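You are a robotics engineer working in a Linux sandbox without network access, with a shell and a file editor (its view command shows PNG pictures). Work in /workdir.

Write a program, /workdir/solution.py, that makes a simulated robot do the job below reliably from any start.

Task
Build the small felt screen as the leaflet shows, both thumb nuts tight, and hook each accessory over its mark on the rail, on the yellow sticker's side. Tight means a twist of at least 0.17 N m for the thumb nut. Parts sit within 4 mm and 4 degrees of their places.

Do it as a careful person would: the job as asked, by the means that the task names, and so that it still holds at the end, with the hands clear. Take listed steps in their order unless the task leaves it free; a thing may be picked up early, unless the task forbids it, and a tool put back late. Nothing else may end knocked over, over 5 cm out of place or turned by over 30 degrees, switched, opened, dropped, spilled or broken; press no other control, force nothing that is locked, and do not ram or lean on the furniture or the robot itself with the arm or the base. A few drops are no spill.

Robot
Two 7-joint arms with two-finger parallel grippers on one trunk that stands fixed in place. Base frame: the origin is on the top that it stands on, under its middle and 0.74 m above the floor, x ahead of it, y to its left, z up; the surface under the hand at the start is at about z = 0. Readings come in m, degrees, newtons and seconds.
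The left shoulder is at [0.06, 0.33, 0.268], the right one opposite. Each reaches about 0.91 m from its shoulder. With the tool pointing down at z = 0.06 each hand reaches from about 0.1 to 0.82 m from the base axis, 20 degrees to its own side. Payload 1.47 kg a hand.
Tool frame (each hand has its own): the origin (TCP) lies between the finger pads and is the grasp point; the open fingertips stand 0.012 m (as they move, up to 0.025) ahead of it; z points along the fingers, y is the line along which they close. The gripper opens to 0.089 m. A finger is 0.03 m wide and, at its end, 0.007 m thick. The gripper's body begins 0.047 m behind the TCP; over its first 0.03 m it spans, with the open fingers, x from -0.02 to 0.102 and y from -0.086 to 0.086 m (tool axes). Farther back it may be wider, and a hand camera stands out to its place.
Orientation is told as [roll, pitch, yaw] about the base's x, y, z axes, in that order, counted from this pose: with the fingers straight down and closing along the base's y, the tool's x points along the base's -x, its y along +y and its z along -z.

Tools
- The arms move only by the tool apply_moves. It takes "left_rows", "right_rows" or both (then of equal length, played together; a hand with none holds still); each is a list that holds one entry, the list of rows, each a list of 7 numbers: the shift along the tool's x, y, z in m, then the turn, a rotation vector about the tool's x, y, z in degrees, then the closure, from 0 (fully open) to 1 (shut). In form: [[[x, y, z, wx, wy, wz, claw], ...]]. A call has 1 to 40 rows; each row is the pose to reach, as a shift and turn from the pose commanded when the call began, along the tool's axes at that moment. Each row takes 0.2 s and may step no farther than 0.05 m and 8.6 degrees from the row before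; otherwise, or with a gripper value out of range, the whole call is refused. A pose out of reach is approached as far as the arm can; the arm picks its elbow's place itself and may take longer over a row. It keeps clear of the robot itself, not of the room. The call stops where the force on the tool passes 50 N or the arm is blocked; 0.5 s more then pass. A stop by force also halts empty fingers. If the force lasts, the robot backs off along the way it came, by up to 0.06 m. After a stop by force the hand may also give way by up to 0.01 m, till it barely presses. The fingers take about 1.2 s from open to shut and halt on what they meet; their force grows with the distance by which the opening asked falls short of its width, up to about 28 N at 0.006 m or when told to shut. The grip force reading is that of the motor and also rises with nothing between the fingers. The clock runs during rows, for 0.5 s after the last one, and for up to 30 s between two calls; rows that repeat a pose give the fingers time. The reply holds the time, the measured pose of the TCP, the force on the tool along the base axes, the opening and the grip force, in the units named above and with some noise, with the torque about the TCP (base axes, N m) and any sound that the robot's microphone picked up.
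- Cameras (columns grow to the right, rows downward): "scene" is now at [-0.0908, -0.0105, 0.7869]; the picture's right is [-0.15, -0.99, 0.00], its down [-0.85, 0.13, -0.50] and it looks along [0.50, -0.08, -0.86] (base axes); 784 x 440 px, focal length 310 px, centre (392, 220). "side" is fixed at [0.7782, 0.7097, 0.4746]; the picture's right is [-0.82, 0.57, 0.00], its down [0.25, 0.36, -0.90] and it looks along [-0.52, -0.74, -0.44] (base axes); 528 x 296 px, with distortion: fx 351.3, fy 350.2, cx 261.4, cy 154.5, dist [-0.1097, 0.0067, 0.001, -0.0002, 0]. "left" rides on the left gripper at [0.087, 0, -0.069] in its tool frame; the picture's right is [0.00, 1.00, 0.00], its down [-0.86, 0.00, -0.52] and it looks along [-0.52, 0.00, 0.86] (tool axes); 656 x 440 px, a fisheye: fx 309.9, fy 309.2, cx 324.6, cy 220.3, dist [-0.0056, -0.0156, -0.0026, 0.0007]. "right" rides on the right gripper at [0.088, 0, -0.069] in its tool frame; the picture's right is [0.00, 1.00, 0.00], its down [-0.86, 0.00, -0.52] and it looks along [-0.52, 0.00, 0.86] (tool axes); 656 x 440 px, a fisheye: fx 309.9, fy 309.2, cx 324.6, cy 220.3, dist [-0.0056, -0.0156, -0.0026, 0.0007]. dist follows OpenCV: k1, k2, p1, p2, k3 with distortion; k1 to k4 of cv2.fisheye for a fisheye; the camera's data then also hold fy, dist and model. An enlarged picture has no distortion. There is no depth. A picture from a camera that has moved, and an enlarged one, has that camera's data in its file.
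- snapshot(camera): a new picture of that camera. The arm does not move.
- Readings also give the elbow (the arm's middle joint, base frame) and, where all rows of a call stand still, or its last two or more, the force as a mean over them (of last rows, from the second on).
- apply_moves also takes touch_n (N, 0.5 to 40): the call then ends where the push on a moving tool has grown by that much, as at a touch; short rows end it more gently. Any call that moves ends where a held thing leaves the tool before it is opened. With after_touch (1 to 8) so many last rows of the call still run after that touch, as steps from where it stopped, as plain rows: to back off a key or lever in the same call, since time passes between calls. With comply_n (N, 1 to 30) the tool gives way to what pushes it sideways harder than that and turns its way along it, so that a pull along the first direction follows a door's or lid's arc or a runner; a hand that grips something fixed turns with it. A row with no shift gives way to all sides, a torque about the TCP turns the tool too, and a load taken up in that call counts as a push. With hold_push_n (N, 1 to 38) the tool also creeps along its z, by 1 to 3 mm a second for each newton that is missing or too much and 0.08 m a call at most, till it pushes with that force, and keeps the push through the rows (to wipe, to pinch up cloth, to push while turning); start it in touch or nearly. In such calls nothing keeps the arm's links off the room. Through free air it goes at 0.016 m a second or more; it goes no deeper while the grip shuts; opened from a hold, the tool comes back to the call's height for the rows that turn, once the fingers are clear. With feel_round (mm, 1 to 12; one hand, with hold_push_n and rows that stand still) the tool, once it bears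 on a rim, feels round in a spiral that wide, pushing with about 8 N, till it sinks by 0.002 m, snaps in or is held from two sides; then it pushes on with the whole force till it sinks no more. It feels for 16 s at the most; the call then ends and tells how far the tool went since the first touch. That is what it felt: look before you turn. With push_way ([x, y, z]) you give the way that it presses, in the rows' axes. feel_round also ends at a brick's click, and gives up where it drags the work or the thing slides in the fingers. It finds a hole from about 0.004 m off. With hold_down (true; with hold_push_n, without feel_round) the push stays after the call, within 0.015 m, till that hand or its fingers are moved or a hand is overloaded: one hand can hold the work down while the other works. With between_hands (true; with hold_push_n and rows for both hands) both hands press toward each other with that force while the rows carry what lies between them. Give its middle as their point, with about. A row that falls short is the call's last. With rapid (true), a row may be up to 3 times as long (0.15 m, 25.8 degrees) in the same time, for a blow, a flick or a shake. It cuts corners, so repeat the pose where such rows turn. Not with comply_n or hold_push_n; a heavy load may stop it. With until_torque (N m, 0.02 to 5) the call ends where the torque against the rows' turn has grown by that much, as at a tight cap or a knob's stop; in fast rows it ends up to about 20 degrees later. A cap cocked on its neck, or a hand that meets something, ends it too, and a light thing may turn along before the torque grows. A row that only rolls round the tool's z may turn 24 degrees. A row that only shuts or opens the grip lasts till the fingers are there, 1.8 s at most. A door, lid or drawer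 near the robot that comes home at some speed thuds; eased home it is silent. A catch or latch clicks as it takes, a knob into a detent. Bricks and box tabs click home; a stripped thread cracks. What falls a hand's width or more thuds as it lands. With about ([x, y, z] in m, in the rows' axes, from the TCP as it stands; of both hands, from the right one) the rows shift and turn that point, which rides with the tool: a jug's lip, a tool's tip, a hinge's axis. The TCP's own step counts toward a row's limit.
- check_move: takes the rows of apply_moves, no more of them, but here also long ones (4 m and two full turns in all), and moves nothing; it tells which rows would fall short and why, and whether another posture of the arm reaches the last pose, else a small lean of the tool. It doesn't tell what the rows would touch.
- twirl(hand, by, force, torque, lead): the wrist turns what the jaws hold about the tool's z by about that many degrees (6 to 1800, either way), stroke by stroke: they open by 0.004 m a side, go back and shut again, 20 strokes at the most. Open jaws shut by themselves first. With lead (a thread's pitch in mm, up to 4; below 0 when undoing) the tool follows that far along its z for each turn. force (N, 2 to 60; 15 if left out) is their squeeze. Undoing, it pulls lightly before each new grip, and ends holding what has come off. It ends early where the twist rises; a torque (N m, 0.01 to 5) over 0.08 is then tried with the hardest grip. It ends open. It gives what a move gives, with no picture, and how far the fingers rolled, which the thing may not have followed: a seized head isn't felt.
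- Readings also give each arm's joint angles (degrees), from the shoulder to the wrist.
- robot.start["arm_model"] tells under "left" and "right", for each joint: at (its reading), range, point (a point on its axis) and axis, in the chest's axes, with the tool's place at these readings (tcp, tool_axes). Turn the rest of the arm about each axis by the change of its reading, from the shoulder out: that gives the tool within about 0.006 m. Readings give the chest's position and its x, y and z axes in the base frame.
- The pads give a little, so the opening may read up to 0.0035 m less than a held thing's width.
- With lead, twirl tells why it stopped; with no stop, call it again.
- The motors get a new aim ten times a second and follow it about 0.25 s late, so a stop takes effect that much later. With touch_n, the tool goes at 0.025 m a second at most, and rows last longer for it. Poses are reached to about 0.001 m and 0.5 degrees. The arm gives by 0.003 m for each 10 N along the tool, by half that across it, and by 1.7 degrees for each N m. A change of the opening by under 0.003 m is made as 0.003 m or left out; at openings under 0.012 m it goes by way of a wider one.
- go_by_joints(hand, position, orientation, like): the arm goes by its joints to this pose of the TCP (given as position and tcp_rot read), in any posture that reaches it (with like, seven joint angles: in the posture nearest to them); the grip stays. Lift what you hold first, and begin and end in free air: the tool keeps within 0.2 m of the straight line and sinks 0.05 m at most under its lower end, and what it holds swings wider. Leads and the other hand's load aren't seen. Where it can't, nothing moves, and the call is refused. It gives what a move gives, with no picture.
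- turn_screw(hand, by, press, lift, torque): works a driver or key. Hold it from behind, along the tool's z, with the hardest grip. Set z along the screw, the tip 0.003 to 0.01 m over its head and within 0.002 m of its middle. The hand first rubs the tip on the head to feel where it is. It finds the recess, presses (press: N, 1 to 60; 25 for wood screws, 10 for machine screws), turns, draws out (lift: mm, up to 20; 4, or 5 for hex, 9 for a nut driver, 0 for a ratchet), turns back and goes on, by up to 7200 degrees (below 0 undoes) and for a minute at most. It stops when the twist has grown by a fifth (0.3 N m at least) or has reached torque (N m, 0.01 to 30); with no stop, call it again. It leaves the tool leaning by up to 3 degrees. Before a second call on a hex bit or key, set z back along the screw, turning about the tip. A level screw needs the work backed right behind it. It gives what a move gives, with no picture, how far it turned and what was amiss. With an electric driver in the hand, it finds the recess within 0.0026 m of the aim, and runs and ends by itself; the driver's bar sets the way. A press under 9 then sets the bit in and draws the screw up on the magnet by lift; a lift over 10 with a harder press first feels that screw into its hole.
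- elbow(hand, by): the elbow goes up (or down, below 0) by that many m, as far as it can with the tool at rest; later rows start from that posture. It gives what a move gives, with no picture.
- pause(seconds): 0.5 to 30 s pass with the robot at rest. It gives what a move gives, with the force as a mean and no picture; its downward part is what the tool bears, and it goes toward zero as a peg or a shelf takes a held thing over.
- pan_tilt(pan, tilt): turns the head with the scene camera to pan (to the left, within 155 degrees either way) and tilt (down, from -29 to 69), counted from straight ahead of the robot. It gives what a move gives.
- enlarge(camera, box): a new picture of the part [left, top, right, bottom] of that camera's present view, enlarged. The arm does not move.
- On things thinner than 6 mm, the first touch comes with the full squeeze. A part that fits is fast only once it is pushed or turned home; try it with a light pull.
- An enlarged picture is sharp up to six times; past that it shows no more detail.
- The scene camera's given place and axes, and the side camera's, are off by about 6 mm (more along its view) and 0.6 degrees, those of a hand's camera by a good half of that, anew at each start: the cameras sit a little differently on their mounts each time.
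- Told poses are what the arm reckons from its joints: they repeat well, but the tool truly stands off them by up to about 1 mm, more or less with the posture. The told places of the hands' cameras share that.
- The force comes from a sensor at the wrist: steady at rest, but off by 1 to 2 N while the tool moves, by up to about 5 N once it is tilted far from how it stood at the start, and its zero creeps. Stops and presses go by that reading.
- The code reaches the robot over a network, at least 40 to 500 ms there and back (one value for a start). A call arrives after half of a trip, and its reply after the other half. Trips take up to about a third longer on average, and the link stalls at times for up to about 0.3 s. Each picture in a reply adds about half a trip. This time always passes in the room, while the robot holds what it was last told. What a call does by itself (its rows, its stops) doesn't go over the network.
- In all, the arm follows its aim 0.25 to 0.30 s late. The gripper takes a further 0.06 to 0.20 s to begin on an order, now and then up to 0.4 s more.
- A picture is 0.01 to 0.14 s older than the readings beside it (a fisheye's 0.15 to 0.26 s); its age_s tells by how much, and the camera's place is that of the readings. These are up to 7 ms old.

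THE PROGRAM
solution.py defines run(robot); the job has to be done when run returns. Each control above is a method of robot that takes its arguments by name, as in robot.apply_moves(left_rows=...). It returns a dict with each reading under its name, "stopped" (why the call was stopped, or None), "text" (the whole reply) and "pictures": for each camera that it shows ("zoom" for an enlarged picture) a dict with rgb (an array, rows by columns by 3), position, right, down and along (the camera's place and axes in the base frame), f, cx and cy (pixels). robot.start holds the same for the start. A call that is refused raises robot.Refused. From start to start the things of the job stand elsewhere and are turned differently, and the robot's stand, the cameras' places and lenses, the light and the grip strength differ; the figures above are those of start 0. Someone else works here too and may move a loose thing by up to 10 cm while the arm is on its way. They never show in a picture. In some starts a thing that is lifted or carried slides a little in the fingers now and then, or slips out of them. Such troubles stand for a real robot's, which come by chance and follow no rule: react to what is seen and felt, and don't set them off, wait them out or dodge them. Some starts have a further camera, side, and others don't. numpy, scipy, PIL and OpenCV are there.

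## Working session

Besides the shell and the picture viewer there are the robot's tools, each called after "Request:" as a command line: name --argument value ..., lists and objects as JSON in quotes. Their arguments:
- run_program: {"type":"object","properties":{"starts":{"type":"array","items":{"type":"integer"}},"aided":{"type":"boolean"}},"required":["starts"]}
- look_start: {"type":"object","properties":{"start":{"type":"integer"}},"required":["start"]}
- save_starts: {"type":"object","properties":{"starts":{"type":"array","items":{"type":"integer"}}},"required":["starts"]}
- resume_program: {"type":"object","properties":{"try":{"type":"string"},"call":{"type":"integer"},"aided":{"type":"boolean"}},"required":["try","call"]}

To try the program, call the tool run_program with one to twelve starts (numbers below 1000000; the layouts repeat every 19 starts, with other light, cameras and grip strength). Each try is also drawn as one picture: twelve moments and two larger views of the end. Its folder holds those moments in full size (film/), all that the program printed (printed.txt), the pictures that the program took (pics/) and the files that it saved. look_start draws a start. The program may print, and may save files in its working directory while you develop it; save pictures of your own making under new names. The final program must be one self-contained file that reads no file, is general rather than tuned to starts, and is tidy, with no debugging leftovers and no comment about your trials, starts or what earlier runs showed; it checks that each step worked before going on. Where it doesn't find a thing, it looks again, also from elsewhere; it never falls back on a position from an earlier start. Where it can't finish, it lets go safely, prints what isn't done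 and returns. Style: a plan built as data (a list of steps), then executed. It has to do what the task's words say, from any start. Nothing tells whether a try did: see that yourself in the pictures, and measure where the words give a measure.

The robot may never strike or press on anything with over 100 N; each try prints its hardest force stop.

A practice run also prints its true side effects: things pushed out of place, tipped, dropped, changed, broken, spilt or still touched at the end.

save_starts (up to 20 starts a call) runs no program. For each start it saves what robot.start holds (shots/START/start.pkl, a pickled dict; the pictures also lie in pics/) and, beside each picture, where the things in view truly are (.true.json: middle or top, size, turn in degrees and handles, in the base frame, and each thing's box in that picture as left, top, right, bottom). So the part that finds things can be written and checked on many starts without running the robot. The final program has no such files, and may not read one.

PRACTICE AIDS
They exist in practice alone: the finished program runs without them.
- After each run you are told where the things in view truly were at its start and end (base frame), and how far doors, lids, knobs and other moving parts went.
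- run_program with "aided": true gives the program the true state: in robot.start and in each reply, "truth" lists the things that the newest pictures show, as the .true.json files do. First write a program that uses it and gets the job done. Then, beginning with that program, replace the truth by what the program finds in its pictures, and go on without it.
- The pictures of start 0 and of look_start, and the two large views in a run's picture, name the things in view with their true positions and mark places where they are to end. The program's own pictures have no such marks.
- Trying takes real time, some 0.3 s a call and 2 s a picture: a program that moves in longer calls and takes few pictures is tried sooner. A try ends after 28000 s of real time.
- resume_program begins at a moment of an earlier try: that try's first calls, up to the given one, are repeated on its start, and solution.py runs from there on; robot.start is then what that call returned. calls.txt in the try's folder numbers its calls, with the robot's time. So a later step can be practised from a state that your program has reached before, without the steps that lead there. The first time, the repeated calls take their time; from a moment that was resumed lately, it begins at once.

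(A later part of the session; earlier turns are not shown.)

```bash
cd /workdir && cat dev/src/70_job.py; cat dev/debug.py dev/x4.py dev/xcfg.py dev/xdrop.py
```

```text
# ---------------------------------------------------------------- setting the parts into the screen

POST_TOP, RAIL_TOP, STUD_TOP = 165 * MM, 179 * MM, 188 * MM
ACROSS = [(0, 0), (0, 1), (0, -1), (0, 2), (0, -2)]
AROUND = [(0, 0), *((1.8 * np.cos(angle), 1.8 * np.sin(angle)) for angle in np.arange(6) * np.pi / 3)]
NUT_OPENING = 37 * MM
TIGHT = 0.25


def on_screen(x, z):
    """A pose in the plane of the screen, from mm along the foot and above the table."""
    return frame(x * MM, 12.5 * MM, z * MM)


def spread(pose, axis):
    """The pose and two more to either side of it, for a fit that might else settle on the wrong edges."""
    return [pose @ frame(**{axis: shift * MM}) for shift in (0, 4, -4)]


class Fitter(Handler):
    """The ways in which parts go in. Each takes the arm that holds the part over its place, that
    place in the foot's axes and the kind of part that it goes onto. built maps the parts that
    are in to their places."""

    def __init__(self, robot):
        super().__init__(robot)
        self.built = self.group_of(self.things["foot"])

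    @property
    def foot(self):
        return self.things["foot"].pose

    def locate_foot(self, pictures, pivot):
        """Brings the screen's pose up to date, unless too little of the foot shows."""
        shape = self.things["foot"].shape
        pose = best_fit(pictures, shape, spread(level(self.foot), "y"), (2, 2, 0.6, 0.08, 0.08, 0.2), 3 * MM, pivot)
        pose = best_fit(pictures, shape, spread(pose, "x"), (2, 0.3, 0.3, 0.05, 0.05, 0.1), 3 * MM, pivot)
        log("screen", rate(pictures, shape, pose), show(inverse(self.foot @ pivot) @ pose @ pivot), "z", (pose @ pivot - pivot)[2, 3] * 1e3)  #D
        dump("screen", pictures[0], (shape, pose))  #D
        if rate(pictures, shape, pose) < 0.45:
            pose = max(pose, self.best_match(pictures, shape, level(self.foot), 25 * MM, 6)[1],
                       key=lambda pose: rate(pictures, shape, pose))
        screen = self.group_shape(self.built)
        if rate(pictures, shape, pose) > 0.3:
            self.set_group(self.built, pose)
        elif rate(pictures, screen, fit(pictures, screen, self.foot, ON_TABLE, 3 * MM)) < 0.3:
            self.things["foot"].lost = True
            raise Mishap("the screen is not where it was")
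        else: log("NOTE foot hidden", rate(pictures, screen, fit(pictures, screen, self.foot, ON_TABLE, 3 * MM)))  #D

    def leanings(self):
        """The foot's pose as it seems from above when the posts stand upright or lean in their sockets."""
        socket = on_screen(0, 20)
        return [self.foot @ socket @ frame(roll=lean) @ inverse(socket) for lean in (0, -1, 1)]

    def site(self, pictures, onto, mouths):
        """The foot's pose as told by the parts round the mouths (poses in its axes), which have a little play."""
        pivot = frame(*np.mean([mouth[:3, 3] for mouth in mouths], axis=0))
        self.locate_foot(pictures, pivot)
        if onto == "foot":
            return self.foot
        shape = self.group_shape({name: place for name, place in self.built.items() if onto in name and (
            onto == "rail" or any(abs(place[0, 3] - mouth[0, 3]) < 0.02 for mouth in mouths))})
        if onto == "post" and "rail" in self.built:
            shape = shape.above(RAIL_TOP)
        pose = best_fit(pictures, shape, self.leanings(), (1.3, 1.1, 0.3, 0.4, 0.25, 0.4), 2.5 * MM, pivot)
        log("site", rate(pictures, shape, pose), show(inverse(self.foot @ pivot) @ pose @ pivot))  #D
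        dump("site", pictures[0], (shape, pose))  #D
        return frame(*(pose @ pivot)[:3, 3], heading(pose)) @ inverse(pivot)

    def measure(self, arm, onto, mouths):
        """Looks at the load and at the mouths that it has to enter, and gives their site."""
        pictures = [arm.photograph(self.covers, (self.foot @ mouth)[:3, 3], 45 * MM) for mouth in mouths]
        pictures.append(arm.photograph(self.covers))
        self.check_hold(arm, pictures)
        return self.site(pictures, onto, mouths)

    def line_up(self, arm, place, onto, mouth, heights):
        """Comes down over the place by stages, measuring at each; gives what measure gives."""
        site = self.foot
        for height in heights:
            arm.steer(raised(site @ place, height) @ inverse(arm.hold), arm.hold[:3, 3], 4 * MM, touch_n=5)
            site = self.measure(arm, onto, [frame(*place[:2, 3], mouth)])
        return site

    def press_home(self, arm, goal, force=4, slack=2.5 * MM):
        """Lowers the load till it bears, and tells whether it then is as low as the goal."""
        def left_over():
            return (arm.pose @ arm.hold - goal)[2, 3]

        arm.move(raised(arm.aim, -left_over() - 4 * MM), 1 * MM, rest=0, touch_n=force)
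        log("home", show(inverse(goal) @ arm.pose @ arm.hold), arm.force, bool(arm.reply["stopped"]))  #D
        if slack < left_over() < slack + 9 * MM:
            self.check_hold(arm, [arm.photograph(self.covers)])
        return left_over() < slack

    def straighten(self, arm, goal, place):
        """Moves the seated load from the goal to its place on the foot, which sets leaning posts upright;
        along the foot, where the pictures tell less, only half the way. Gives its new goal."""
        goal = shifted(goal, self.foot[:3, :3] @ ((place - inverse(self.foot) @ goal)[:3, 3] * (0.5, 1, 0)))
        arm.move(shifted(arm.aim, (goal - arm.pose @ arm.hold)[:3, 3] * (1, 1, 0)), 1 * MM, touch_n=6)
        log("straighten", (inverse(self.foot) @ goal - place)[:2, 3] * 1e3, (inverse(self.foot) @ arm.pose @ arm.hold - place)[:2, 3] * 1e3, arm.force)  #D
        return goal

    def feel_in(self, arm, goal, slack=2.5 * MM):
        """Lowers the load into its opening, feeling round where it bears on the rim."""
        for width in (2, 3, 4, None):
            if self.press_home(arm, goal, 4 if width == 2 else 7, slack):
                return
            if width:
                arm.play(np.zeros((3, 6)), hold_push_n=8, feel_round=width)
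                log("felt", arm.reply.get("the %s tool went since the first touch" % arm.side))  #D
        raise Setback(f"the {arm.load.name} does not go in")

    def peck(self, arm, pose, point, offsets):
        """Lowers the load's point into an opening whose mouth it touches at the pose, trying
        one offset (mm, in the foot's axes) after the other. Gives the shift that let it in."""
        point = carry(arm.hold, point)
        for offset in offsets:
            shift = self.foot[:3, :2] @ offset * MM
            arm.steer(raised(shifted(pose, shift), 2.5 * MM) @ inverse(arm.hold), point, rest=3, touch_n=3)
            free, above = arm.force[2], arm.aim
            for step in range(1, 7):
                arm.move(raised(above, -1.1 * MM * step), rest=3)
                if arm.force[2] - free > 0.6:
                    break
            log("peck", offset, "at", (carry(arm.pose, point) - carry(pose @ inverse(arm.hold), point)) @ self.foot[:3, :3] * 1e3, arm.force[2] - free, arm.reply[arm.side + "_torque"])  #D
            if arm.force[2] - free <= 0.6:
                return shift
            arm.reach(above, 2 * MM)
        raise Setback(f"the {arm.load.name} does not go in")

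    def look_past(self, arm, place, mouth):
        """Holds a long part beside the posts, so that it doesn't hide them, and measures there."""
        ahead = np.sign((place @ inverse(arm.hold))[0, 0])
        for along, across in itertools.product((0.08, 0.03, -0.02), np.array([0.05, -0.05]) * np.sign(self.foot[0, 1])):
            hand = self.foot @ frame(ahead * along, across, STUD_TOP + 25 * MM) @ level(place) @ inverse(arm.hold)
            if any(gap > 8 * MM for _, gap, _ in self.routes(arm, hand)):
                self.travel(arm, hand)
                return self.measure(arm, "post", [on_screen(side * 150, mouth / MM) for side in (ahead, -ahead)])
        raise Setback(f"the {arm.side} hand's camera cannot see the posts")

    def level_on(self, arm, perch):
        """Presses a long part lightly onto the posts, which levels it and tells how high it hangs."""
        arm.reach(raised(perch, 38 * MM) @ inverse(arm.hold), 8 * MM)
        arm.move(raised(perch, 16 * MM) @ inverse(arm.hold), 3 * MM, touch_n=4)
        touched = arm.move(raised(perch, -10 * MM) @ inverse(arm.hold), 1 * MM, rest=0, touch_n=5)
        held = arm.pose @ arm.hold
        log("NOTE " * int(abs(held[2, 3] - perch[2, 3]) > 2 * MM) + "perch", show(inverse(perch) @ held), arm.force, bool(touched))  #D
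        if not touched:
            raise Setback(f"the {arm.load.name} does not bear on the posts")
        arm.hold = inverse(arm.pose) @ level(held, perch[2, 3])
        arm.rise(9 * MM, 3 * MM)

    def lower_by_ends(self, arm, place, mouth, perch, half, inset, offsets):
        """Brings a long part down between or onto the posts, slanted so that one end goes in
        before the other. Shifted by perch, it would bear on both. Gives its pose when it is home."""
        site = self.look_past(arm, place, mouth)
        entry = site @ level(place, mouth)
        self.level_on(arm, entry @ perch)
        near = np.sign(inverse(arm.hold)[0, 0])
        end = np.array([near * half, 0, 0])
        slant = frame(*end) @ frame(pitch=near * 1.8) @ frame(*-end)
        self.peck(arm, entry @ frame(-near * inset) @ slant, end, offsets)
        second = entry @ frame(0.6 * near * inset) @ slant
        shift = self.peck(arm, raised(second, entry[2, 3] - carry(second, -end)[2]), -end, offsets)
        arm.reach(raised(shifted(entry, shift / 2), -9 * MM) @ inverse(arm.hold), 1 * MM, touch_n=5)
        return site @ place

    def plant(self, arm, place, onto):
        """Sets a post into its socket."""
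        goal = self.line_up(arm, place, onto, 32 * MM, (50 * MM, 33 * MM)) @ place
        arm.steer(raised(goal, 24.5 * MM) @ inverse(arm.hold), arm.hold[:3, 3], touch_n=4)
        self.feel_in(arm, goal)

    def slide_in(self, arm, place, _):
        """Slides a panel down the posts' grooves."""
        goal = self.lower_by_ends(arm, place, POST_TOP, frame(y=7 * MM), 0.142, 2 * MM, ACROSS)
        arm.move(raised(goal, 8 * MM) @ inverse(arm.hold), 3 * MM, touch_n=6)
        if not self.press_home(arm, goal):
            raise Setback(f"the {arm.load.name} sticks")

    def lay_on(self, arm, place, _):
        """Lays the rail over the posts' studs."""
        goal = self.lower_by_ends(arm, place, STUD_TOP, frame(10 * MM), 0.15, 0, AROUND)
        if not self.press_home(arm, goal, slack=4 * MM):
            raise Setback("the rail sticks")
        self.straighten(arm, goal, place)

    def screw_on(self, arm, place, onto):
        """Sets a thumb nut on its stud, runs it down and tightens it."""
        goal = self.line_up(arm, place, onto, STUD_TOP, (40 * MM, 29 * MM)) @ place
        for offset in AROUND:
            over = shifted(raised(goal, 12 * MM), self.foot[:3, :2] @ offset * MM)
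            arm.steer(over @ inverse(arm.hold), arm.hold[:3, 3], touch_n=3)
            if self.press_home(arm, goal, slack=7.5 * MM):
                return self.tighten(arm, self.straighten(arm, goal, place))
            arm.rise(3 * MM, 2 * MM)
        raise Setback(f"the {arm.load.name} does not go onto the stud")

    def tighten(self, arm, goal):
        """Turns the nut till it is tight. One that binds too early, or never, is undone again."""
        nut, rolled = arm.load, 0.0
        nut.pose, arm.load = goal, None
        while rolled < 3000:
            stopped = arm.call("twirl", hand=arm.side, by=1800, torque=TIGHT, lead=1.0) or ""
            turn = arm.reply.get("fingers rolled", 0.0)
            rolled += turn
            arm.closure = 1 - NUT_OPENING / FULL_OPENING
            log("twirl", rolled, stopped, show(inverse(nut.pose) @ arm.pose @ FINGERS_DOWN), arm.width)  #D
            if "torque" in stopped and rolled > 1000:
                return
            if "torque" in stopped or turn < 60:
                break
            arm.move(frame(*goal[:2, 3], arm.pose[2, 3], heading(arm.pose @ FINGERS_DOWN)) @ FINGERS_DOWN, 1 * MM)
        while rolled > 0 and arm.width > NUT_OPENING - 9 * MM:
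            arm.call("twirl", hand=arm.side, by=-1800, lead=-1.0)
            rolled -= max(abs(arm.reply.get("fingers rolled", 0.0)), 200)
        arm.open_to(NUT_OPENING)
        nut.lost = True
        raise Setback(f"the {nut.name} does not run down the thread")

    def hook_on(self, arm, place, onto):
        """Hangs an accessory on the rail: its back goes against the rail, then its hook down over it."""
        clear = STUD_TOP + 12 * MM - place[2, 3]
        site = self.line_up(arm, place @ frame(y=-8 * MM), onto, RAIL_TOP, (clear, 40 * MM))
        goal = site @ place
        arm.reach(raised(goal @ frame(y=-4 * MM), 21 * MM) @ inverse(arm.hold), 3 * MM, touch_n=4)
        for push in (1.3 * MM, 2.6 * MM, 0):
            arm.move(raised(goal @ frame(y=push), 19 * MM) @ inverse(arm.hold), 1 * MM, rest=2)
            log("against", arm.force)  #D
            if self.press_home(arm, goal, slack=4 * MM):
                self.straighten(arm, goal, place)
                return
            arm.rise(5 * MM, 2 * MM)
        raise Setback(f"the {arm.load.name} does not go over the rail")


# ---------------------------------------------------------------- the job

@dataclass
class Step:
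    """A kind of part, the way it goes in, its place on the foot, and the kind of part it goes onto."""
    part: str
    method: object
    place: np.ndarray
    onto: str

    def __str__(self):
        return f"{self.part} at {self.place[0, 3] / MM:+.0f} mm along the foot"


PLAN = [
    Step("post", Fitter.plant, on_screen(-150, 10), "foot"),
    Step("post", Fitter.plant, on_screen(150, 10), "foot"),
    Step("grey panel", Fitter.slide_in, on_screen(0, 32), "post"),
    Step("blue panel", Fitter.slide_in, on_screen(0, 98), "post"),
    Step("rail", Fitter.lay_on, on_screen(0, 165), "post"),
    Step("nut", Fitter.screw_on, on_screen(-150, 179), "post"),
    Step("nut", Fitter.screw_on, on_screen(150, 179), "post"),
    Step("card pocket", Fitter.hook_on, on_screen(-32, 114), "rail"),
    Step("pen cup", Fitter.hook_on, on_screen(-96, 89), "rail"),
    Step("headset hook", Fitter.hook_on, on_screen(96, 109), "rail"),
    Step("clip dish", Fitter.hook_on, on_screen(32, 129), "rail"),
]
ATTEMPTS = 7


class Builder(Fitter):
    """Carries out steps, and sets things right after a setback."""

    def parts_for(self, step):
        return [thing for thing in self.things.values()
                if thing.name.endswith(step.part) and thing.name not in self.built]

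    def goals(self, step, thing):
        return [self.foot @ step.place @ frame(yaw=turn) for turn in thing.turns]

    def finished_screen(self):
        return [(thing.shape, self.foot @ step.place) for step in PLAN for thing in self.parts_for(step)[:1]]

    def find_again(self, group):
        """Looks for a lost group and, if it has come apart, for each of its members."""
< truncated lines 284-329 >
...shed_screen())[:180:3]
                         if self.is_handy(step, thing, spot, onward))
                choice = self.choose(thing, thing.pose, list(itertools.islice(spots, 12)), False)
                if choice.arm:
                    return choice
        return Choice()

    def easiest(self, step, things):
        """The easiest next move for one of the things: to its place, or first to a better spot."""
        direct = cheapest(self.choose(thing, thing.pose, self.goals(step, thing), True) for thing in things)
        detour = cheapest(self.detour(step, thing) for thing in things if direct.cost > 6)
        return cheapest([direct, replace(detour, cost=detour.cost + 4)])

    def clearings(self, step, things):
        """Ways to move a later step's part off one of the things, each with the cost of what follows."""
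        for later in PLAN:
            for other in self.parts_for(later):
                if later.part != step.part and not other.lost and any(
                        lengths((other.pose - thing.pose)[:2, 3]) < 0.16 for thing in things):
                    pose, other.pose = other.pose, None
                    rest = self.easiest(step, things).cost
                    other.pose = pose
                    move = self.detour(later, other) if rest < np.inf else Choice()
                    yield replace(move, cost=move.cost + rest + 1)

    def fetch(self, step):
        """Takes the step's part, and gives the arm that holds it. A part that can't be fitted with
        any grip that reaches it is first freed, set down elsewhere or turned upright."""
        for _ in range(6):
            things = self.find_lost(step)
            choice = self.easiest(step, things)
            if choice.cost > 11:
                choice = cheapest([choice, *self.clearings(step, things)])
            if choice.arm:
                self.take(choice)
                if choice.fitting:
                    return choice.arm
                self.set_down(choice.arm, choice.goal)
            else:
                lift = cheapest(self.choose(thing, thing.pose, [raised(thing.pose, 0.1)], False)
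                                for thing in things if tilt(thing.pose) > 45)
                if not lift.arm:
                    break
                self.take(lift)
                self.put_aside(self.hand_over(lift.arm))
        raise Setback(f"the {step.part} is out of reach")

    def confirm(self, arm, thing, step):
        """Checks by picture that the part sits at its place, in doubt also from another side,
        and counts it as built if so. Only what hangs on the rail is free to sit a little off."""
        self.regroup(thing, self.built, step.place)
        thing.pose, yaw, pictures = self.foot @ step.place, heading(arm.pose @ FINGERS_DOWN), []
        sight, hangs = frame(*thing.sights.mean(0)), step.onto == "rail"
        for turn in (0, 90):
            pictures += self.close_views(arm, thing, yaw + turn) + [arm.photograph(self.covers)]
            site = self.site(pictures, "rail" if hangs else "foot", [step.place @ sight])
            places = spread(site @ step.place, "x") if hangs else [foot @ step.place for foot in self.leanings()]
            pose = best_fit(pictures, thing.shape, places, (2, 2, 0.5, 3, 0.3, 1), 4 * MM, sight)
            offset = lengths(carry(pose - places[0], sight[:3, 3]))
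            log("CONFIRM", thing.name, likeness(pictures, thing.shape, pose), offset * 1e3, show(inverse(places[0] @ sight) @ pose @ sight))  #D
            for picture in pictures[:-1]: dump("confirm", picture, (thing.shape, pose))  #D
            if likeness(pictures, thing.shape, pose) > 0.35 and not (hangs and offset > 3 * MM):
                return
        raise self.lose(thing, "does not sit at its place")

    def attempt(self, step, tries):
        arm = next((arm for arm in self.arms if arm.load), None)
        if arm and (tries % 2 == 0 or self.things["foot"].lost or tilt(inverse(arm.hold)) < 149):
            self.put_aside(arm)
            arm = None
        arm = arm or self.fetch(step)
        thing, obstacles = arm.load, self.obstacles()
        rise = self.free_height(carry(self.foot @ step.place, thing.shape.skin), obstacles)
        goal = min(self.goals(step, thing), key=lambda goal: self.effort(
            arm, goal @ inverse(arm.hold), arm.width + 13 * MM, obstacles, rise + 20 * MM))
        arm.berths.append(goal)
        self.travel(arm, raised(goal @ inverse(arm.hold), rise))
        step.method(self, arm, inverse(self.foot) @ goal, step.onto)
        self.release(arm)
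        self.confirm(arm, thing, step)

    def back_off(self):
        """Lifts a hand that is low clear, with its load if it has one."""
        for arm in self.arms:
            if arm.pose[2, 3] < 0.3 or (arm.closure == 1 and not arm.load):
                (self.withdraw if arm.load else self.release)(arm)

    def perform(self, step):
        """Tries a step till it works, and tells whether it did."""
        for tries in range(ATTEMPTS):
            try:
                if tries:
                    self.back_off()
                self.attempt(step, tries)
                return True
            except Setback as setback:
                print(f"{step}: {setback}")
                log("SETBACK", str(step), str(setback))  #D
                if self.last_try and not isinstance(setback, Mishap):
                    thing, arm, hand = self.last_try
                    self.failures[thing, arm].append(hand)
        return False
DEBUG = {"n": 0, "robot": None, "pics": True}
def overlay(picture, items, gamma=0.7):
    im = (255 * np.clip(picture.rgb / picture.white.mean() * 0.7, 0, 1) ** gamma).astype(np.uint8)[:, :, ::-1].copy()
    for k, (shape, pose) in enumerate(items):
        pts, off, lev, dis, _ = picture.match_edges(shape, pose, 1.2 * MM)
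        slack = max(0.5 * MM, 0.8 * picture.pixel_size(pose[:3, 3]))
        for u, o, d in zip(picture.project(pts), off, dis):
            cv2.circle(im, (int(u[0] * 16), int(u[1] * 16)), 14, (0, 200, 0) if abs(o) < slack and d > .25 else (0, 0, 255), -1, cv2.LINE_AA, 4)
    return im
def dump(tag, picture, *items):
    DEBUG["n"] += 1
    if DEBUG["pics"]:
        cv2.imwrite("dbg_%03d_%s.jpg" % (DEBUG["n"], tag.replace(" ", "_")), overlay(picture, items), [1, 88])
def show(pose):
    e = Rotation.from_matrix(pose[:3, :3]).as_euler("xyz", degrees=True)
    return "(%.1f %.1f %.1f | %.2f %.2f %.2f)" % (*(pose[:3, 3] * 1e3), *e)
def log(*a, level=1):
    a = [float(x) if isinstance(x, np.floating) else x for x in a]
    if level <= DEBUG.get("level", 2):
        print(*[(np.round(x, 4 if np.ndim(x) == 0 and abs(x) < .1 else 2).tolist() if isinstance(x, (np.ndarray, float, np.floating, tuple)) else x) for x in a], file=open('log.txt', 'a'))


class Counting:
    """dev: counts calls so that a checkpoint knows its call number"""
    def __init__(self, robot, n=0):
        self._r, self.n = robot, n
        self.start, self.Refused = robot.start, robot.Refused
    def __getattr__(self, name):
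        f = getattr(self._r, name)
        def call(**k):
            self.n += 1
            r = f(**k)
            watch(r, self.n)
            return r
        return call
def checkpoint(b, tag):
    import pickle
    state = dict(n=b.robot.n, things={k: t.pose for k, t in b.things.items()},
                 arms=[dict(mount=a.mount, aim=a.aim, closure=a.closure, hold=a.hold, load=a.load and a.load.name, reply={k: v for k, v in a.reply.items() if k not in ("pictures",)}) for a in b.arms],
                 start=DEBUG["start"], groups=b.groups, lost={k: t.lost for k, t in b.things.items()})
    pickle.dump(state, open("ck_%s.pkl" % tag.replace(" ", "_"), "wb")); log("CHECKPOINT", tag, "call", b.robot.n)
def begin(cls, robot):
    """dev: a fresh worker, or one restored from /workdir/dev/resume.txt"""
    import pickle, os
    path = open("/workdir/dev/resume.txt").read().strip() if os.path.exists("/workdir/dev/resume.txt") else ""
    r = Counting(robot)
    if not path:
        DEBUG["start"] = robot.start
        return cls(r), False
    st = pickle.load(open("/workdir/" + path, "rb"))
    r.start = DEBUG["start"] = st["start"]; r.n = st["n"]
    b = cls(r)
    for k, p in st["things"].items(): b.things[k].pose = p
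    for a, d in zip(b.arms, st["arms"]):
        a.read(d["reply"]); a.mount, a.aim, a.closure, a.hold = d["mount"], d["aim"], d["closure"], d["hold"]
        a.load = d["load"] and b.things[d["load"]]
    b.groups = st["groups"]; b.built = b.group_of(b.things["foot"])
    for k, v in st["lost"].items(): b.things[k].lost = v
    return b, True


def watch(r, n):
    """dev: logs every change of a true pose that comes with a picture"""
    if not r.get("pictures"): return
    seen = DEBUG.setdefault("seen", {})
    DEBUG["last"] = r.get("truth") or []
    for t in r.get("truth") or []:
        if t["name"] == "leaflet" and DEBUG["n"]: continue
        old = seen.setdefault(t["name"], [])
        now = np.r_[np.array(t["centre"]) * 1e3, t["yaw"], t["tilt"]]
        if not any(np.abs(now - o)[:3].max() < 1.5 and abs(wrap(now[3] - o[3])) < 1.5 + 999 * ("nut" in t["name"]) and abs(now[4] - o[4]) < 1.5 for o in old):
            log("  TRUE" if len(old) < 1 + ("post" in t["name"][-4:] or "nut" in t["name"]) else " TRUE", t["name"], now.astype(int), "call", n)
            old.append(now)


def evaluate(b):
    r = b.robot
    if not DEBUG["start"].get("truth"): return
    found = []
    for camera in ("scene", "left", "right"):
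        if camera == "scene": r.pan_tilt(pan=0, tilt=58)
        for t in r.snapshot(camera=camera).get("truth") or []:
            if not any(t["name"] == o["name"] and t["centre"] == o["centre"] for o in found): found.append(t)
    foot = next(t for t in found if t["name"] == "screen foot")
    base = frame(*foot["centre"][:2], 0, foot["yaw"])
    if b.foot is not None and abs(wrap(heading(b.foot) - foot["yaw"])) < 1: base = frame(*foot["centre"][:2], 0, heading(b.foot))
    want = {"grooved post": (150, 12.5, 99), "grey felt panel": (0, 12.5, 65), "blue felt panel": (0, 12.5, 131), "top rail": (0, 12.5, 172), "thumb nut": (150, 12.5, 190),
            "pen cup": (-96, -8, 135.5), "card pocket": (-32, -3, 148), "clip dish": (32, -11, 155.5), "headset hook": (96, -11.5, 145.5)}
    out, count = [], 0
    for t in found:
        if t["name"] in want:
            c = carry(inverse(base), t["centre"]) * 1e3
            w = np.array(want[t["name"]], float)
            if w[0] == 150: w[0] *= np.sign(c[0])
            yaw = wrap(t["yaw"] - foot["yaw"])
            yaw = 0 if "nut" in t["name"] else yaw if w[1] < 0 else wrap(2 * yaw) / 2
            d = c - w
            good = np.linalg.norm(d) < 4 and abs(yaw) < 4 and t["tilt"] <= 4
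            count += good
            out.append("%s%s %.0f,%.0f,%.0f y%.0f t%.0f" % ("" if good else "BAD ", t["name"].split()[-1 if "panel" not in t["name"] else 0], *d, yaw, t["tilt"]))
    log("EVAL", "%d/11" % count, "; ".join(out))


def off_truth(thing, pose):
    """dev: truth minus estimate of the thing's middle, in its own axes"""
    corners = thing.shape.corners()
    middle = carry(pose, (corners.min(0) + corners.max(0)) / 2)
    word = thing.name.split()[0 if "panel" in thing.name else -1]
    near = sorted((t for t in DEBUG.get("last", []) if word in t["name"] and "holder" not in t["name"]), key=lambda t: lengths(t["centre"] - middle))
    if not near: return ""
    d = (near[0]["centre"] - middle) @ pose[:3, :3] * 1e3
    return "%strue-est %.1f %.1f %.1f tilt %d/%.1f" % ("OFF " * int(np.abs(d).max() > 2.5), *d, near[0]["tilt"], np.degrees(np.arccos(min(1, pose[2, 2]))))


def stash(tag, picture, **more):
    """dev: keeps a picture with its calibrated camera for offline work"""
    import pickle
    data = dict(rgb=picture.rgb.astype(np.uint8), f=picture.focal[0], fy=picture.focal[1], cx=picture.centre[0] + .5, cy=picture.centre[1] + .5)
    if picture.fisheye is not None: data.update(model="fisheye", dist=picture.fisheye)
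    hand = picture.covers()[0]
    pickle.dump(dict(tag=tag, data=data, eye=picture.eye, hand=hand[1], truth=DEBUG.get("last"), **more), open("stash.pkl", "ab"))
def run(robot):
    b, resumed = begin(Builder, robot)
    watch(robot.start, 0)
    try:
        if not resumed:
            b.survey(); checkpoint(b, "survey")
        for k, step in enumerate(PLAN):
            if k < len(b.built) - 1: continue
            if not b.perform(step): break
            checkpoint(b, "step%d" % k)
        else:
            for arm in b.arms: b.park(arm)
    except Setback as e:
        log("SETBACK final", str(e))
    evaluate(b)
SEED, UNTIL, CALLS, COUNT = 1, 11, (1, 5), 3
KINDS = ["first post", "second post", "grey panel", "blue panel", "rail", "first nut", "second nut", "pen cup", "card pocket", "clip dish", "headset hook"]
def inject(b, names, seed, tilts=(0, 0, 20, 40)):
    """dev: lets each named part fall once, some calls after it was gripped"""
    rng = np.random.default_rng(seed)
    plan = {n: int(rng.integers(*CALLS)) for n in names}
    plain, busy = Arm.call, []
    def call(arm, control, **k):
        stopped = plain(arm, control, **k)
        name = arm.load and next((n for n in plan if arm.load.name.endswith(n)), None)
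        if name and not busy and control != "twirl":
            plan[name] -= 1
            if plan[name] <= 0:
                del plan[name]; busy.append(1)
                try:
                    thing, arm.load = arm.load, None
                    lean = rng.choice(tilts) * (carry(arm.pose @ arm.hold, thing.shape.corners())[:, 2].min() > 0.06)
                    if lean:
                        axis = [1, 0] if "panel" not in name and name != "rail" and rng.uniform() < .5 else [0, 1] if "panel" not in name and name != "rail" else [1, 0]
                        arm.move(arm.aim @ nudge(np.r_[0, 0, 0, np.radians(lean) * rng.choice([-1, 1]) * np.array(axis), 0]))
                    log("NOTE DROP", thing.name, "lean", lean, show(arm.pose @ arm.hold))
                    arm.open_to(arm.width + 14 * MM); arm.closure = 1.0
                    arm.load = thing
                    arm.play(np.zeros((3, 6)))
                finally:
                    busy.clear()
        return stopped
    Arm.call = call


def run(robot):
    b, resumed = begin(Builder, robot)
    watch(robot.start, 0)
    seed = int(abs(DEBUG["start"]["pictures"]["right"]["f"]) * 1000 + SEED)
    inject(b, list(np.random.default_rng(seed).choice(KINDS, COUNT, replace=False)), seed, (0,))
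    try:
        if not resumed:
            b.survey(); checkpoint(b, "survey")
        for k, step in enumerate(PLAN[:UNTIL]):
            if k < len(b.built) - 1: continue
            if not b.perform(step): break
            checkpoint(b, "step%d" % k)
        b.finish()
    except Setback as e:
        log("SETBACK final", str(e))
    evaluate(b)
```

```bash
cd /workdir && sed -n '/def find_again/,/def easiest/p' dev/src/70_job.py; sed -n '/^def fit(/,/^def fit_mount/p' dev/src/30_vision.py | tail -16; cat dev/h3.py; cat dev/g9.py | head -40; cat dev/ed.py; cat dev/lg.sh
```

```text
    def find_again(self, group):
        """Looks for a lost group and, if it has come apart, for each of its members."""
        members = [self.things[name] for name in group]
        if self.locate(group, members[0].rests if len(members) == 1 else [frame()]) or group is self.built:
            return
        for thing in members if len(members) > 1 else []:
            self.regroup(thing, {}, frame())
            self.locate(self.group_of(thing), thing.rests)
        for thing in members:
            thing.lost &= bool(thing.grips)

    def find_lost(self, step):
        """Looks for what is lost, and gives the parts that would do for the step."""
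        for group in list(self.groups):
            if self.things[leader(group)].lost:
                self.find_again(group)
        if self.things["foot"].lost:
            raise Mishap("the screen is not to be seen")
        things = [thing for thing in self.parts_for(step) if not thing.lost]
        if not things:
            raise Mishap(f"the {step.part} is not to be seen")
        return things

    def put_aside(self, arm):
        """Sets the load on a free spot of the table, as nearly upright as the grip allows."""
        obstacles = self.obstacles()
        for rest in arm.load.rests:
            if tilt(rest @ inverse(arm.hold)) > 110:
                for spot in self.free_spots(arm.load, rest, arm.pose[:3, 3], self.finished_screen())[:400]:
                    if self.effort(arm, spot @ inverse(arm.hold), arm.width + 13 * MM, obstacles) < 3:
                        return self.set_down(arm, spot)
        raise Setback(f"there is no room to put the {arm.load.name} down")

    def is_handy(self, step, thing, spot, grips):
        """Whether it is easy to fit the thing from the spot or, if it lies there, to take it by one of the grips."""
        if tilt(spot) < 1:
            return self.choose(thing, spot, self.goals(step, thing), True).cost < 4
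        obstacles = self.obstacles([thing])
        return any(self.effort(arm, spot @ grip.pose, grip.opening, obstacles) < 2 for grip in grips for arm in self.arms)

    def detour(self, step, thing):
        """The easiest way to move the thing to a handy spot, and as nearly upright as one move allows."""
        middle = (thing.pose + self.foot @ step.place)[:3, 3] / 2
        for rest in thing.rests:
            if tilt(rest) < tilt(thing.pose) + 20 and thing.usable_grips([thing.pose, rest]):
                onward = [grip for better in thing.rests if tilt(better) < tilt(rest) - 30
                          for _, grip in thing.usable_grips([rest, better])[:4]]
                spots = (spot for spot in self.free_spots(thing, rest, middle, self.finished_screen())[:180:3]
                         if self.is_handy(step, thing, spot, onward))
                choice = self.choose(thing, thing.pose, list(itertools.islice(spots, 12)), False)
                if choice.arm:
                    return choice
        return Choice()

    def easiest(self, step, things):
        for picture in pictures:
            points, offset, levers = edge_equations(picture, shape, moved @ inner, width)
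            rows.append(moment_rows(points, levers, moved))
            wanted.append(offset)
        moved = moved @ nudge(np.linalg.lstsq(np.vstack(rows), np.concatenate(wanted), rcond=None)[0])
    return moved @ inner


def best_fit(pictures, shape, guesses, doubt, reach, pivot):
    """The best of the fits from several guesses, favouring the first; the pivot is in the shape's axes."""
    poses = [fit(pictures, shape, guess, doubt, reach, guess @ pivot) for guess in guesses]
    log("  fits", *["%.2f:%.1f,%.1f" % (rate(pictures, shape, p), *(inverse(guesses[0] @ pivot) @ p @ pivot)[:2, 3] * 1e3) for p in poses])  #D
    return max(poses, key=lambda pose: rate(pictures, shape, pose) - 20 * lengths(carry(pose - guesses[0], pivot[:3, 3])))


def fit_mount(pictures, shape, poses):
import sys,pickle,glob; sys.path.insert(0,'/workdir/dev')
import lib
from lib import *
lib.log=lambda *a,**k:None
def unstash(f):
    out=[]
    with open(f,'rb') as h:
        while True:
            try: d=pickle.load(h)
            except EOFError: return out
            hand=[(gripper_shape(round(d.get('width',.0888),3),camera=False),d['hand'])]
            d['pic']=Picture(d['data'],d['eye'],lambda hand=hand:hand); out.append(d)
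def sheet(ims,cols,size,name='/workdir/dev/t.png'):
    ims=[cv2.resize(i,(size,int(size*i.shape[0]/i.shape[1])),interpolation=cv2.INTER_AREA) for i in ims]
    h=max(i.shape[0] for i in ims); ims=[np.pad(i,((0,h-i.shape[0]),(0,0),(0,0))) for i in ims]
    while len(ims)%cols: ims.append(ims[0]*0)
    cv2.imwrite(name,np.vstack([np.hstack(ims[i:i+cols]) for i in range(0,len(ims),cols)]))
import json
def saved(run,name,ck,width=.03,extra=lambda hand:[]):
    """a picture that a run saved, with the calibrated mount of a checkpoint of the same start"""
    side=0 if len(name.split('_'))<3 and not name.endswith('left') else 1
    data=json.load(open('/workdir/runs/%s/pics/%s.json'%(run,name))); data['rgb']=cv2.imread('/workdir/runs/%s/pics/%s.png'%(run,name))[:,:,::-1]
    s=('right','left')[side]; told=inverse(read_pose(ck['start'],s))@camera_pose(ck['start']['pictures'][s])
    hand=camera_pose(data)@inverse(told)
    p=Picture(data,hand@ck['arms'][side]['mount'],lambda:[(gripper_shape(width,camera=False),hand)]+extra(hand)); p.hand=hand
    return p
from h3 import *
import time
lib.dump=lambda *a:None; lib.off_truth=lambda *a:""; lib.DEBUG["lifted"]=0
lib.log=lambda *a,**k:print(*[np.round(x,2) if isinstance(x,float) else x for x in a])
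ck=pickle.load(open('/workdir/runs/041_start74/ck_step0.pkl','rb'))
T=make_things(); post=T['first post']
class A: pass
for names,z in ((('301_zoom','302_right'),0),(('305_zoom','306_right'),0),(('324_zoom','325_right'),0),(('327_zoom','328_right'),0),(('345_right',),0)):
    pics=[saved('041_start74',n,ck,.02) for n in names]
    a=A(); a.load=post; a.pose=pics[0].hand; a.width=.0199; a.reply={}
    a.hold=inverse(frame(0,0,.1493)@FINGERS_DOWN)
    t=time.time(); Handler.check_hold(a,pics); print(names,time.time()-t)
import glob
def F(k): return glob.glob('/workdir/dev/src/%s*'%k)[0] if '/' not in k else k
def sub(p,old,new):
    p=F(p); s=open(p).read(); assert s.count(old)==1,(p,old,s.count(old)); open(p,'w').write(s.replace(old,new))
def between(p,a,b,new):
    p=F(p); s=open(p).read(); i=s.index(a); j=s.index(b,i) if b else len(s); open(p,'w').write(s[:i]+new+s[j:])
#!/bin/bash
# usage: lg.sh run [from-pattern]
f=$(ls -d /workdir/runs/$1* | head -1)/log.txt
grep -vE "^  |^travel " $f | sed -E 's/stopped in row ([0-9]+) \((left|right) hand\): /STOP\1 /; s/the force on the tool changed by as much as was asked.*/touch/; s/; the commanded pose is now the measured one//; s/, /,/g' | sed -n "/${2:-.}/,\$p" | cut -c1-${3:-220}
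```

```bash
cd /workdir && for s in 112 115 116 117 118 74 104; do echo "=== $s"; grep -n -E "DROP|SLIPPED|SETBACK|TRUE grooved|INSPECT|TAKE" runs/044_start$s/log.txt | sed -n '/DROP/,$p' | cut -c1-150 | head -14; done
```

```text
=== 112
382:NOTE DROP first post lean 0 (300.9 -352.4 115.0 | -0.14 0.13 -83.09)
385:SLIPPED first post after 9.0 s (299.9 -352.4 114.8 | -0.04 0.13 -83.09) from (301.8 -352.3 11.5 | -0.04 0.03 -83.09)
386:SETBACK post at +150 mm along the foot the first post slipped out of the fingers
392: TRUE grooved post [414, -322, 30, -69, 107] call 272
398:INSPECT1 first post 0.29 (303.5 -354.0 -0.0 | 0.00 -0.00 1.58) OFF true-est 111.3 29.0 -58.5 tilt 107/0.0
412:INSPECT2 first post 0.21 (303.7 -353.9 -0.0 | 0.02 0.00 1.83) OFF true-est 111.3 28.4 -58.5 tilt 107/0.0
460:INSPECT1 first post 0.3 (386.9 -372.7 0.1 | 0.02 -0.00 15.68) OFF true-est 39.8 41.5 -58.6 tilt 107/0.0
471:INSPECT2 first post 0.2 (387.2 -372.3 0.4 | -0.01 -0.00 16.68) OFF true-est 40.1 40.5 -58.9 tilt 107/0.0
481:INSPECT1 first post 0.19 (322.3 -355.4 0.0 | -0.00 -0.00 -99.40) OFF true-est -48.0 85.1 -58.5 tilt 107/0.0
493:INSPECT2 first post 0.24 (322.1 -342.7 0.0 | -0.01 -0.00 155.29) OFF true-est -74.8 -57.3 -58.5 tilt 107/0.0
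505:INSPECT1 first post 0.71 (-31.1 -309.1 10.0 | 90.00 -0.03 0.14) OFF true-est 445.1 19.8 -74.5 tilt 107/90.0
530:INSPECT2 first post 0.44 (-40.8 -322.5 16.5 | 91.44 -11.23 0.20) OFF true-est 448.7 -75.3 -85.5 tilt 107/91.4
546:INSPECT1 first post 0.0 (426.7 3.6 13.7 | 3.55 89.96 -90.55) OFF true-est -16.1 10.6 237.2 tilt 107/90.0
559:INSPECT2 first post 0.37 (428.9 3.5 8.8 | 90.02 -0.01 -4.24) OFF true-est 9.2 21.3 237.2 tilt 107/90.0
=== 115
428:NOTE DROP first post lean 0 (663.7 -587.0 114.8 | 0.02 -0.12 156.99)
431:SLIPPED first post after 7.3 s (664.2 -587.1 114.9 | 0.02 -0.02 156.99) from (664.2 -586.6 11.8 | -0.08 -0.02 157.09)
432:SETBACK post at -150 mm along the foot the first post slipped out of the fingers
438: TRUE grooved post [632, -665, 102, -23, 10] call 313
439: TRUE grooved post [649, -625, 100, -23, 30] call 313
445:INSPECT1 first post 0.3 (663.9 -586.3 0.0 | 0.00 -0.01 -2.86) OFF true-est -12.9 -39.4 11.5 tilt 30/0.0
457:INSPECT2 first post 0.16 (650.2 -596.3 0.0 | 0.00 0.02 -177.04) OFF true-est 2.7 28.6 11.5 tilt 30/0.0
508:INSPECT1 first post 0.57 (-95.0 -338.2 10.1 | 89.99 0.03 44.74) OFF true-est 286.2 92.0 655.4 tilt 10/90.0
521:INSPECT2 first post 0.16 (-20.6 -386.3 -0.4 | 0.02 0.02 -166.57) OFF true-est -570.0 422.7 13.5 tilt 10/0.0
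532:INSPECT1 first post 0.0 (439.6 -175.9 0.0 | 0.00 0.01 131.37) OFF true-est -475.4 139.7 11.4 tilt 30/0.0
545:INSPECT2 first post 0.19 (590.7 -299.7 13.0 | -115.95 90.00 17.75) OFF true-est -87.0 182.5 -364.0 tilt 30/90.0
554:INSPECT1 first post 0.0 (570.3 -311.8 0.0 | -0.03 -0.00 -44.18) OFF true-est 274.7 -169.9 11.4 tilt 30/0.0
567:INSPECT2 first post 0.2 (513.6 -218.0 12.8 | -159.09 89.99 154.50) OFF true-est -87.3 -182.5 299.7 tilt 30/90.0
577:INSPECT1 first post 0.25 (450.1 -154.8 0.1 | -0.00 -0.01 -33.06) OFF true-est 423.3 -285.6 11.3 tilt 30/0.0
=== 116
410:NOTE DROP first post lean 0 (665.1 -507.7 115.0 | 0.02 -0.10 117.75)
413:SLIPPED first post after 8.2 s (665.2 -507.6 114.8 | 0.02 -0.10 117.75) from (666.7 -505.7 10.6 | 0.02 -0.10 117.75)
414:SETBACK post at +150 mm along the foot the first post slipped out of the fingers
421: TRUE grooved post [704, -433, 27, -15, 98] call 285
427:INSPECT1 first post 0.51 (579.9 -458.2 -0.0 | -0.00 0.08 43.71) OFF true-est 107.1 -67.6 -61.4 tilt 98/0.1
442:INSPECT2 first post 0.0 (587.9 -443.4 -0.3 | -0.00 0.05 164.97) OFF true-est -109.5 -40.2 -61.2 tilt 98/0.0
493:INSPECT1 first post 0.28 (-51.1 -398.8 -0.0 | -0.02 0.01 137.75) OFF true-est -55.4 -470.2 10.3 tilt 0/0.0
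506:INSPECT2 first post 0.35 (-165.0 -341.4 10.0 | 90.00 -0.02 44.81) OFF true-est 512.7 88.9 63.6 tilt 0/90.0
523:INSPECT1 first post 0.0 (596.9 231.9 13.0 | 124.23 89.99 -101.52) OFF true-est -86.0 431.5 -114.6 tilt 0/90.0
537:INSPECT2 first post 0.0 (596.3 231.2 13.0 | 110.72 89.99 -115.47) OFF true-est -86.0 430.4 -117.9 tilt 0/90.0
555:INSPECT1 first post 0.23 (656.7 -416.0 0.0 | -0.01 -0.01 -179.83) OFF true-est -47.2 17.1 -61.5 tilt 98/0.0
567:INSPECT2 first post 0.0 (641.4 -400.9 0.3 | -0.04 0.01 53.80) OFF true-est 11.0 -69.5 -61.8 tilt 98/0.0
576:INSPECT1 first post 0.34 (417.5 -163.9 10.1 | 90.00 -0.01 -135.66) OFF true-est 26.8 88.9 43.7 tilt 0/90.0
587:INSPECT2 first post 0.52 (416.0 -161.0 10.2 | 90.00 0.00 -135.58) OFF true-est 27.5 88.8 40.7 tilt 0/90.0
=== 117
348:NOTE DROP first post lean 0 (361.5 -449.5 230.5 | 0.05 0.13 -59.01)
351:SLIPPED first post after 8.3 s (361.5 -449.8 230.5 | 0.05 0.13 -59.01) from (361.1 -450.1 11.0 | 0.05 0.03 -59.11)
352:SETBACK post at -150 mm along the foot the first post slipped out of the fingers
360: TRUE grooved post [484, -436, 10, 126, 90] call 245
361: TRUE grooved post [430, -409, 101, -59, 9] call 245
367:INSPECT1 first post 0.5 (540.7 -397.6 9.7 | 90.02 0.00 -54.53) OFF true-est -1.7 0.4 -20.1 tilt 90/90.0
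380:INSPECT2 first post 0.51 (539.6 -397.4 9.2 | 90.02 0.01 -53.98) OFF true-est -1.5 0.8 -20.8 tilt 90/90.0
381:TAKE second post right 0.0039 (0.0 0.0 149.2 | 180.00 0.00 180.00)
387:SETBACK post at -150 mm along the foot the second post is not where it was
394:INSPECT1 post holder 0.48 (390.7 -431.9 0.0 | 0.08 0.06 120.36) 
405:INSPECT2 post holder 0.76 (391.3 -432.2 0.1 | 0.02 0.05 120.48) 
415:INSPECT1 second post 0.29 (437.6 -405.2 -0.0 | 0.02 0.01 118.38) OFF true-est 0.3 8.5 12.5 tilt 9/0.0
429:INSPECT2 second post 0.28 (437.2 -400.4 0.6 | 0.01 -0.00 -43.07) OFF true-est 0.6 -11.2 11.9 tilt 9/0.0
477:INSPECT1 second post 0.0 (569.4 -65.9 10.0 | 90.00 -0.01 0.30) OFF true-est -87.3 0.1 281.2 tilt 90/90.0
=== 118
355:NOTE DROP first post lean 0 (366.0 -420.0 114.5 | -0.01 0.13 -103.00)
358:SLIPPED first post after 7.1 s (366.0 -420.3 114.8 | -0.01 0.13 -103.00) from (364.8 -422.2 12.3 | -0.01 0.13 -103.00)
359:SETBACK post at -150 mm along the foot the first post slipped out of the fingers
365: TRUE grooved post [344, -438, 104, -100, 19] call 247
371:INSPECT1 first post 0.31 (328.9 -451.3 12.4 | -0.02 0.14 -101.64) OFF true-est -16.3 12.0 3.1 tilt 19/0.1
385:INSPECT2 first post 0.33 (324.1 -452.0 12.2 | 0.02 0.11 91.10) OFF true-est 13.4 -20.2 3.3 tilt 19/0.0
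425:INSPECT1 first post 0.16 (457.0 213.6 0.1 | -0.01 -0.01 -32.42) OFF true-est 329.1 -563.0 12.3 tilt 0/0.0
438:INSPECT2 first post 0.18 (473.1 211.2 0.2 | 0.01 0.05 176.55) OFF true-est 0.9 650.5 12.2 tilt 0/0.0
447:INSPECT1 first post 0.44 (358.8 -110.1 10.0 | 90.00 -0.00 177.14) OFF true-est -1.6 94.0 -416.7 tilt 19/90.0
460:INSPECT2 first post 0.22 (414.5 136.0 12.8 | 172.92 89.99 80.50) OFF true-est -88.3 42.7 484.2 tilt 0/90.0
477:INSPECT1 first post 0.34 (-33.5 -469.6 10.0 | 90.00 0.00 179.98) OFF true-est -377.5 94.0 -56.8 tilt 19/90.0
503:INSPECT2 first post 0.34 (-49.3 -366.4 0.1 | -0.16 0.01 -90.10) OFF true-est 70.9 393.1 16.5 tilt 19/0.2
516:INSPECT1 first post 0.39 (254.6 -45.2 10.0 | 90.00 0.02 29.25) OFF true-est -114.0 93.9 297.9 tilt 19/90.0
530:INSPECT2 first post 0.28 (270.6 -30.1 10.3 | 90.01 0.02 29.39) OFF true-est -136.3 93.7 302.9 tilt 19/90.0
=== 74
382:NOTE DROP first post lean 0 (303.1 -350.9 114.5 | -0.09 0.04 -83.64)
385:SLIPPED first post after 6.6 s (303.2 -350.8 114.8 | -0.09 0.04 -83.64) from (302.6 -351.4 11.1 | -0.09 0.04 -83.64)
386:SETBACK post at +150 mm along the foot the first post slipped out of the fingers
393: TRUE grooved post [264, -296, 72, -129, 63] call 273
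400:INSPECT1 first post 0.28 (302.4 -351.4 11.1 | -0.09 0.04 -82.44) OFF true-est -60.1 -30.9 -27.7 tilt 63/0.1
413:INSPECT2 first post 0.2 (312.7 -338.8 -0.1 | 0.03 -0.02 15.32) OFF true-est -35.7 54.2 -16.4 tilt 63/0.0
455:INSPECT1 first post 0.52 (378.8 167.4 9.9 | 90.00 -0.01 1.68) OFF true-est -53.1 89.1 -112.7 tilt 0/90.0
467:INSPECT2 first post 0.25 (377.2 166.2 9.8 | 89.99 -0.02 1.61) OFF true-est -51.5 89.2 -113.7 tilt 0/90.0
484:INSPECT1 first post 0.33 (404.7 9.2 10.2 | 89.99 -0.01 175.58) OFF true-est 93.4 88.8 85.6 tilt 0/90.0
496:INSPECT2 first post 0.32 (445.1 -36.9 12.7 | -174.95 89.99 -89.48) OFF true-est -86.3 137.6 128.2 tilt 0/90.0
513:INSPECT1 first post 0.55 (359.1 2.8 10.0 | 90.00 0.02 1.36) OFF true-est -102.2 62.0 207.9 tilt 63/90.0
528:INSPECT2 first post 0.2 (361.7 -84.8 -0.3 | -0.01 -0.00 2.22) OFF true-est -105.8 -207.2 -16.2 tilt 63/0.0
537:INSPECT1 first post 0.29 (380.8 77.3 10.2 | 90.00 0.00 1.54) OFF true-est -52.8 88.8 -202.6 tilt 0/90.0
549:INSPECT2 first post 0.28 (380.5 76.4 10.1 | 89.98 -0.01 1.49) OFF true-est -52.5 88.9 -203.5 tilt 0/90.0
=== 104
351:NOTE DROP first post lean 0 (355.1 -442.4 115.1 | 0.14 -0.35 -115.04)
354:SLIPPED first post after 6.8 s (355.5 -442.5 115.0 | 0.24 -0.35 -115.04) from (355.0 -441.3 11.8 | 0.24 -0.25 -115.04)
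355:SETBACK post at -150 mm along the foot the first post slipped out of the fingers
361: TRUE grooved post [293, -371, 24, -139, 101] call 245
367:INSPECT1 first post 0.26 (411.5 -455.7 11.8 | 0.25 -0.22 42.39) OFF true-est -3.8 -13.8 0.8 tilt 0/0.3
381:INSPECT2 first post 0.6 (418.2 -470.6 11.8 | 0.23 -0.25 69.22) true-est 1.8 1.2 0.7 tilt 0/0.3
382:TAKE first post right 3.03 (0.0 0.0 149.1 | 180.00 0.00 -90.00)
402: TRUE grooved post [324, 67, 149, 60, 0] call 270
409: TRUE grooved post [322, 68, 132, 60, 0] call 274
423: TRUE grooved post [322, 68, 99, 60, 0] call 283
430:TAKE second post right 1.05 (2.7 -0.0 152.3 | 180.00 14.00 -0.00)
437:SETBACK post at +150 mm along the foot the second post is not where it was
445:INSPECT1 post holder 0.64 (386.7 -455.1 0.7 | 0.15 -0.09 -114.65) 
455:INSPECT2 post holder 0.63 (386.5 -456.2 0.8 | 0.20 -0.10 -114.61) 
```

```bash
cd /workdir && cp dev/final_v5.py solution.py && cp -r dev/src dev/src_v5 && for f in runs/0[0-4]*/log.txt; do if ! grep -q "NOTE DROP" $f; then grep -H "^SLIPPED" $f | cut -c1-140 | sed 's#runs/##; s#/log.txt##'; fi; done; grep -H "slipped" runs/043*/printed.txt | cut -c1-150; ls runs | cut -c1-3 | uniq -c | tr '\n' ' '; nproc
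```

```text
022_start4:SLIPPED pen cup (246.1 -130.7 210.5 | -0.24 -0.12 119.78) from (287.3 279.5 0.0 | 0.06 -0.02 117.68)
024_start8:SLIPPED first post after 2.2 s (262.3 -336.7 51.2 | -0.03 -0.02 58.87) from (262.2 -337.8 11.7 | -0.03 -0.02 58.87)
026_start17:SLIPPED card pocket after 1.9 s (216.2 15.1 27.8 | -0.00 0.10 174.44) from (216.0 15.4 0.1 | -0.00 -0.00 174.44)
026_start17:SLIPPED clip dish after 3.8 s (198.2 429.9 143.3 | -1.22 0.68 175.60) from (168.0 413.8 0.1 | 0.02 -0.01 175.76)
032_start3:SLIPPED headset hook after 22.4 s (277.2 -128.7 149.8 | -0.20 -0.28 -93.56) from (284.8 -129.2 108.5 | -0.04 -0.02 -
040_start48:SLIPPED rail after 2.5 s (377.9 -37.9 31.0 | -0.10 -0.07 83.51) from (377.8 -37.6 0.4 | 0.00 -0.07 83.61)
040_start50:SLIPPED first post after 2.3 s (491.8 -400.5 51.1 | -0.10 0.08 66.39) from (491.8 -400.3 11.7 | -0.10 0.08 66.39)
040_start55:SLIPPED pen cup after 4.6 s (421.1 353.4 115.6 | 0.12 -0.01 -116.52) from (420.5 353.3 -0.3 | 0.12 -0.01 -116.52)
041_start50:SLIPPED rail after 4.1 s (371.2 -11.6 193.6 | -0.22 -0.20 87.85) from (370.9 -11.8 0.5 | -0.02 -0.00 87.75)
041_start61:SLIPPED rail after 3.7 s (389.2 44.1 115.8 | 0.19 -0.28 -93.18) from (389.2 43.9 0.5 | -0.01 -0.08 -93.08)
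041_start61:SLIPPED clip dish after 5.2 s (434.0 251.3 141.8 | 0.10 0.27 -81.98) from (428.2 436.5 -0.3 | 0.09 -0.03 -6.58)
runs/043_start105/printed.txt:post at -150 mm along the foot: the first post slipped out of the fingers
runs/043_start106/printed.txt:pen cup at -96 mm along the foot: the pen cup slipped out of the fingers
      1 002       1 003       1 004       1 005       1 006       1 007       2 008      10 009       2 010       1 011       1 012       1 013       1 014       1 015       1 016       1 017       1 018       1 019       1 020       2 021       4 022       1 023       6 024       1 025       9 026       2 027       3 028       1 029       1 030       4 031       3 032       2 033       1 034       4 035       1 036       1 037       1 038       1 039      12 040      12 041       3 042      12 043      12 044 2
```

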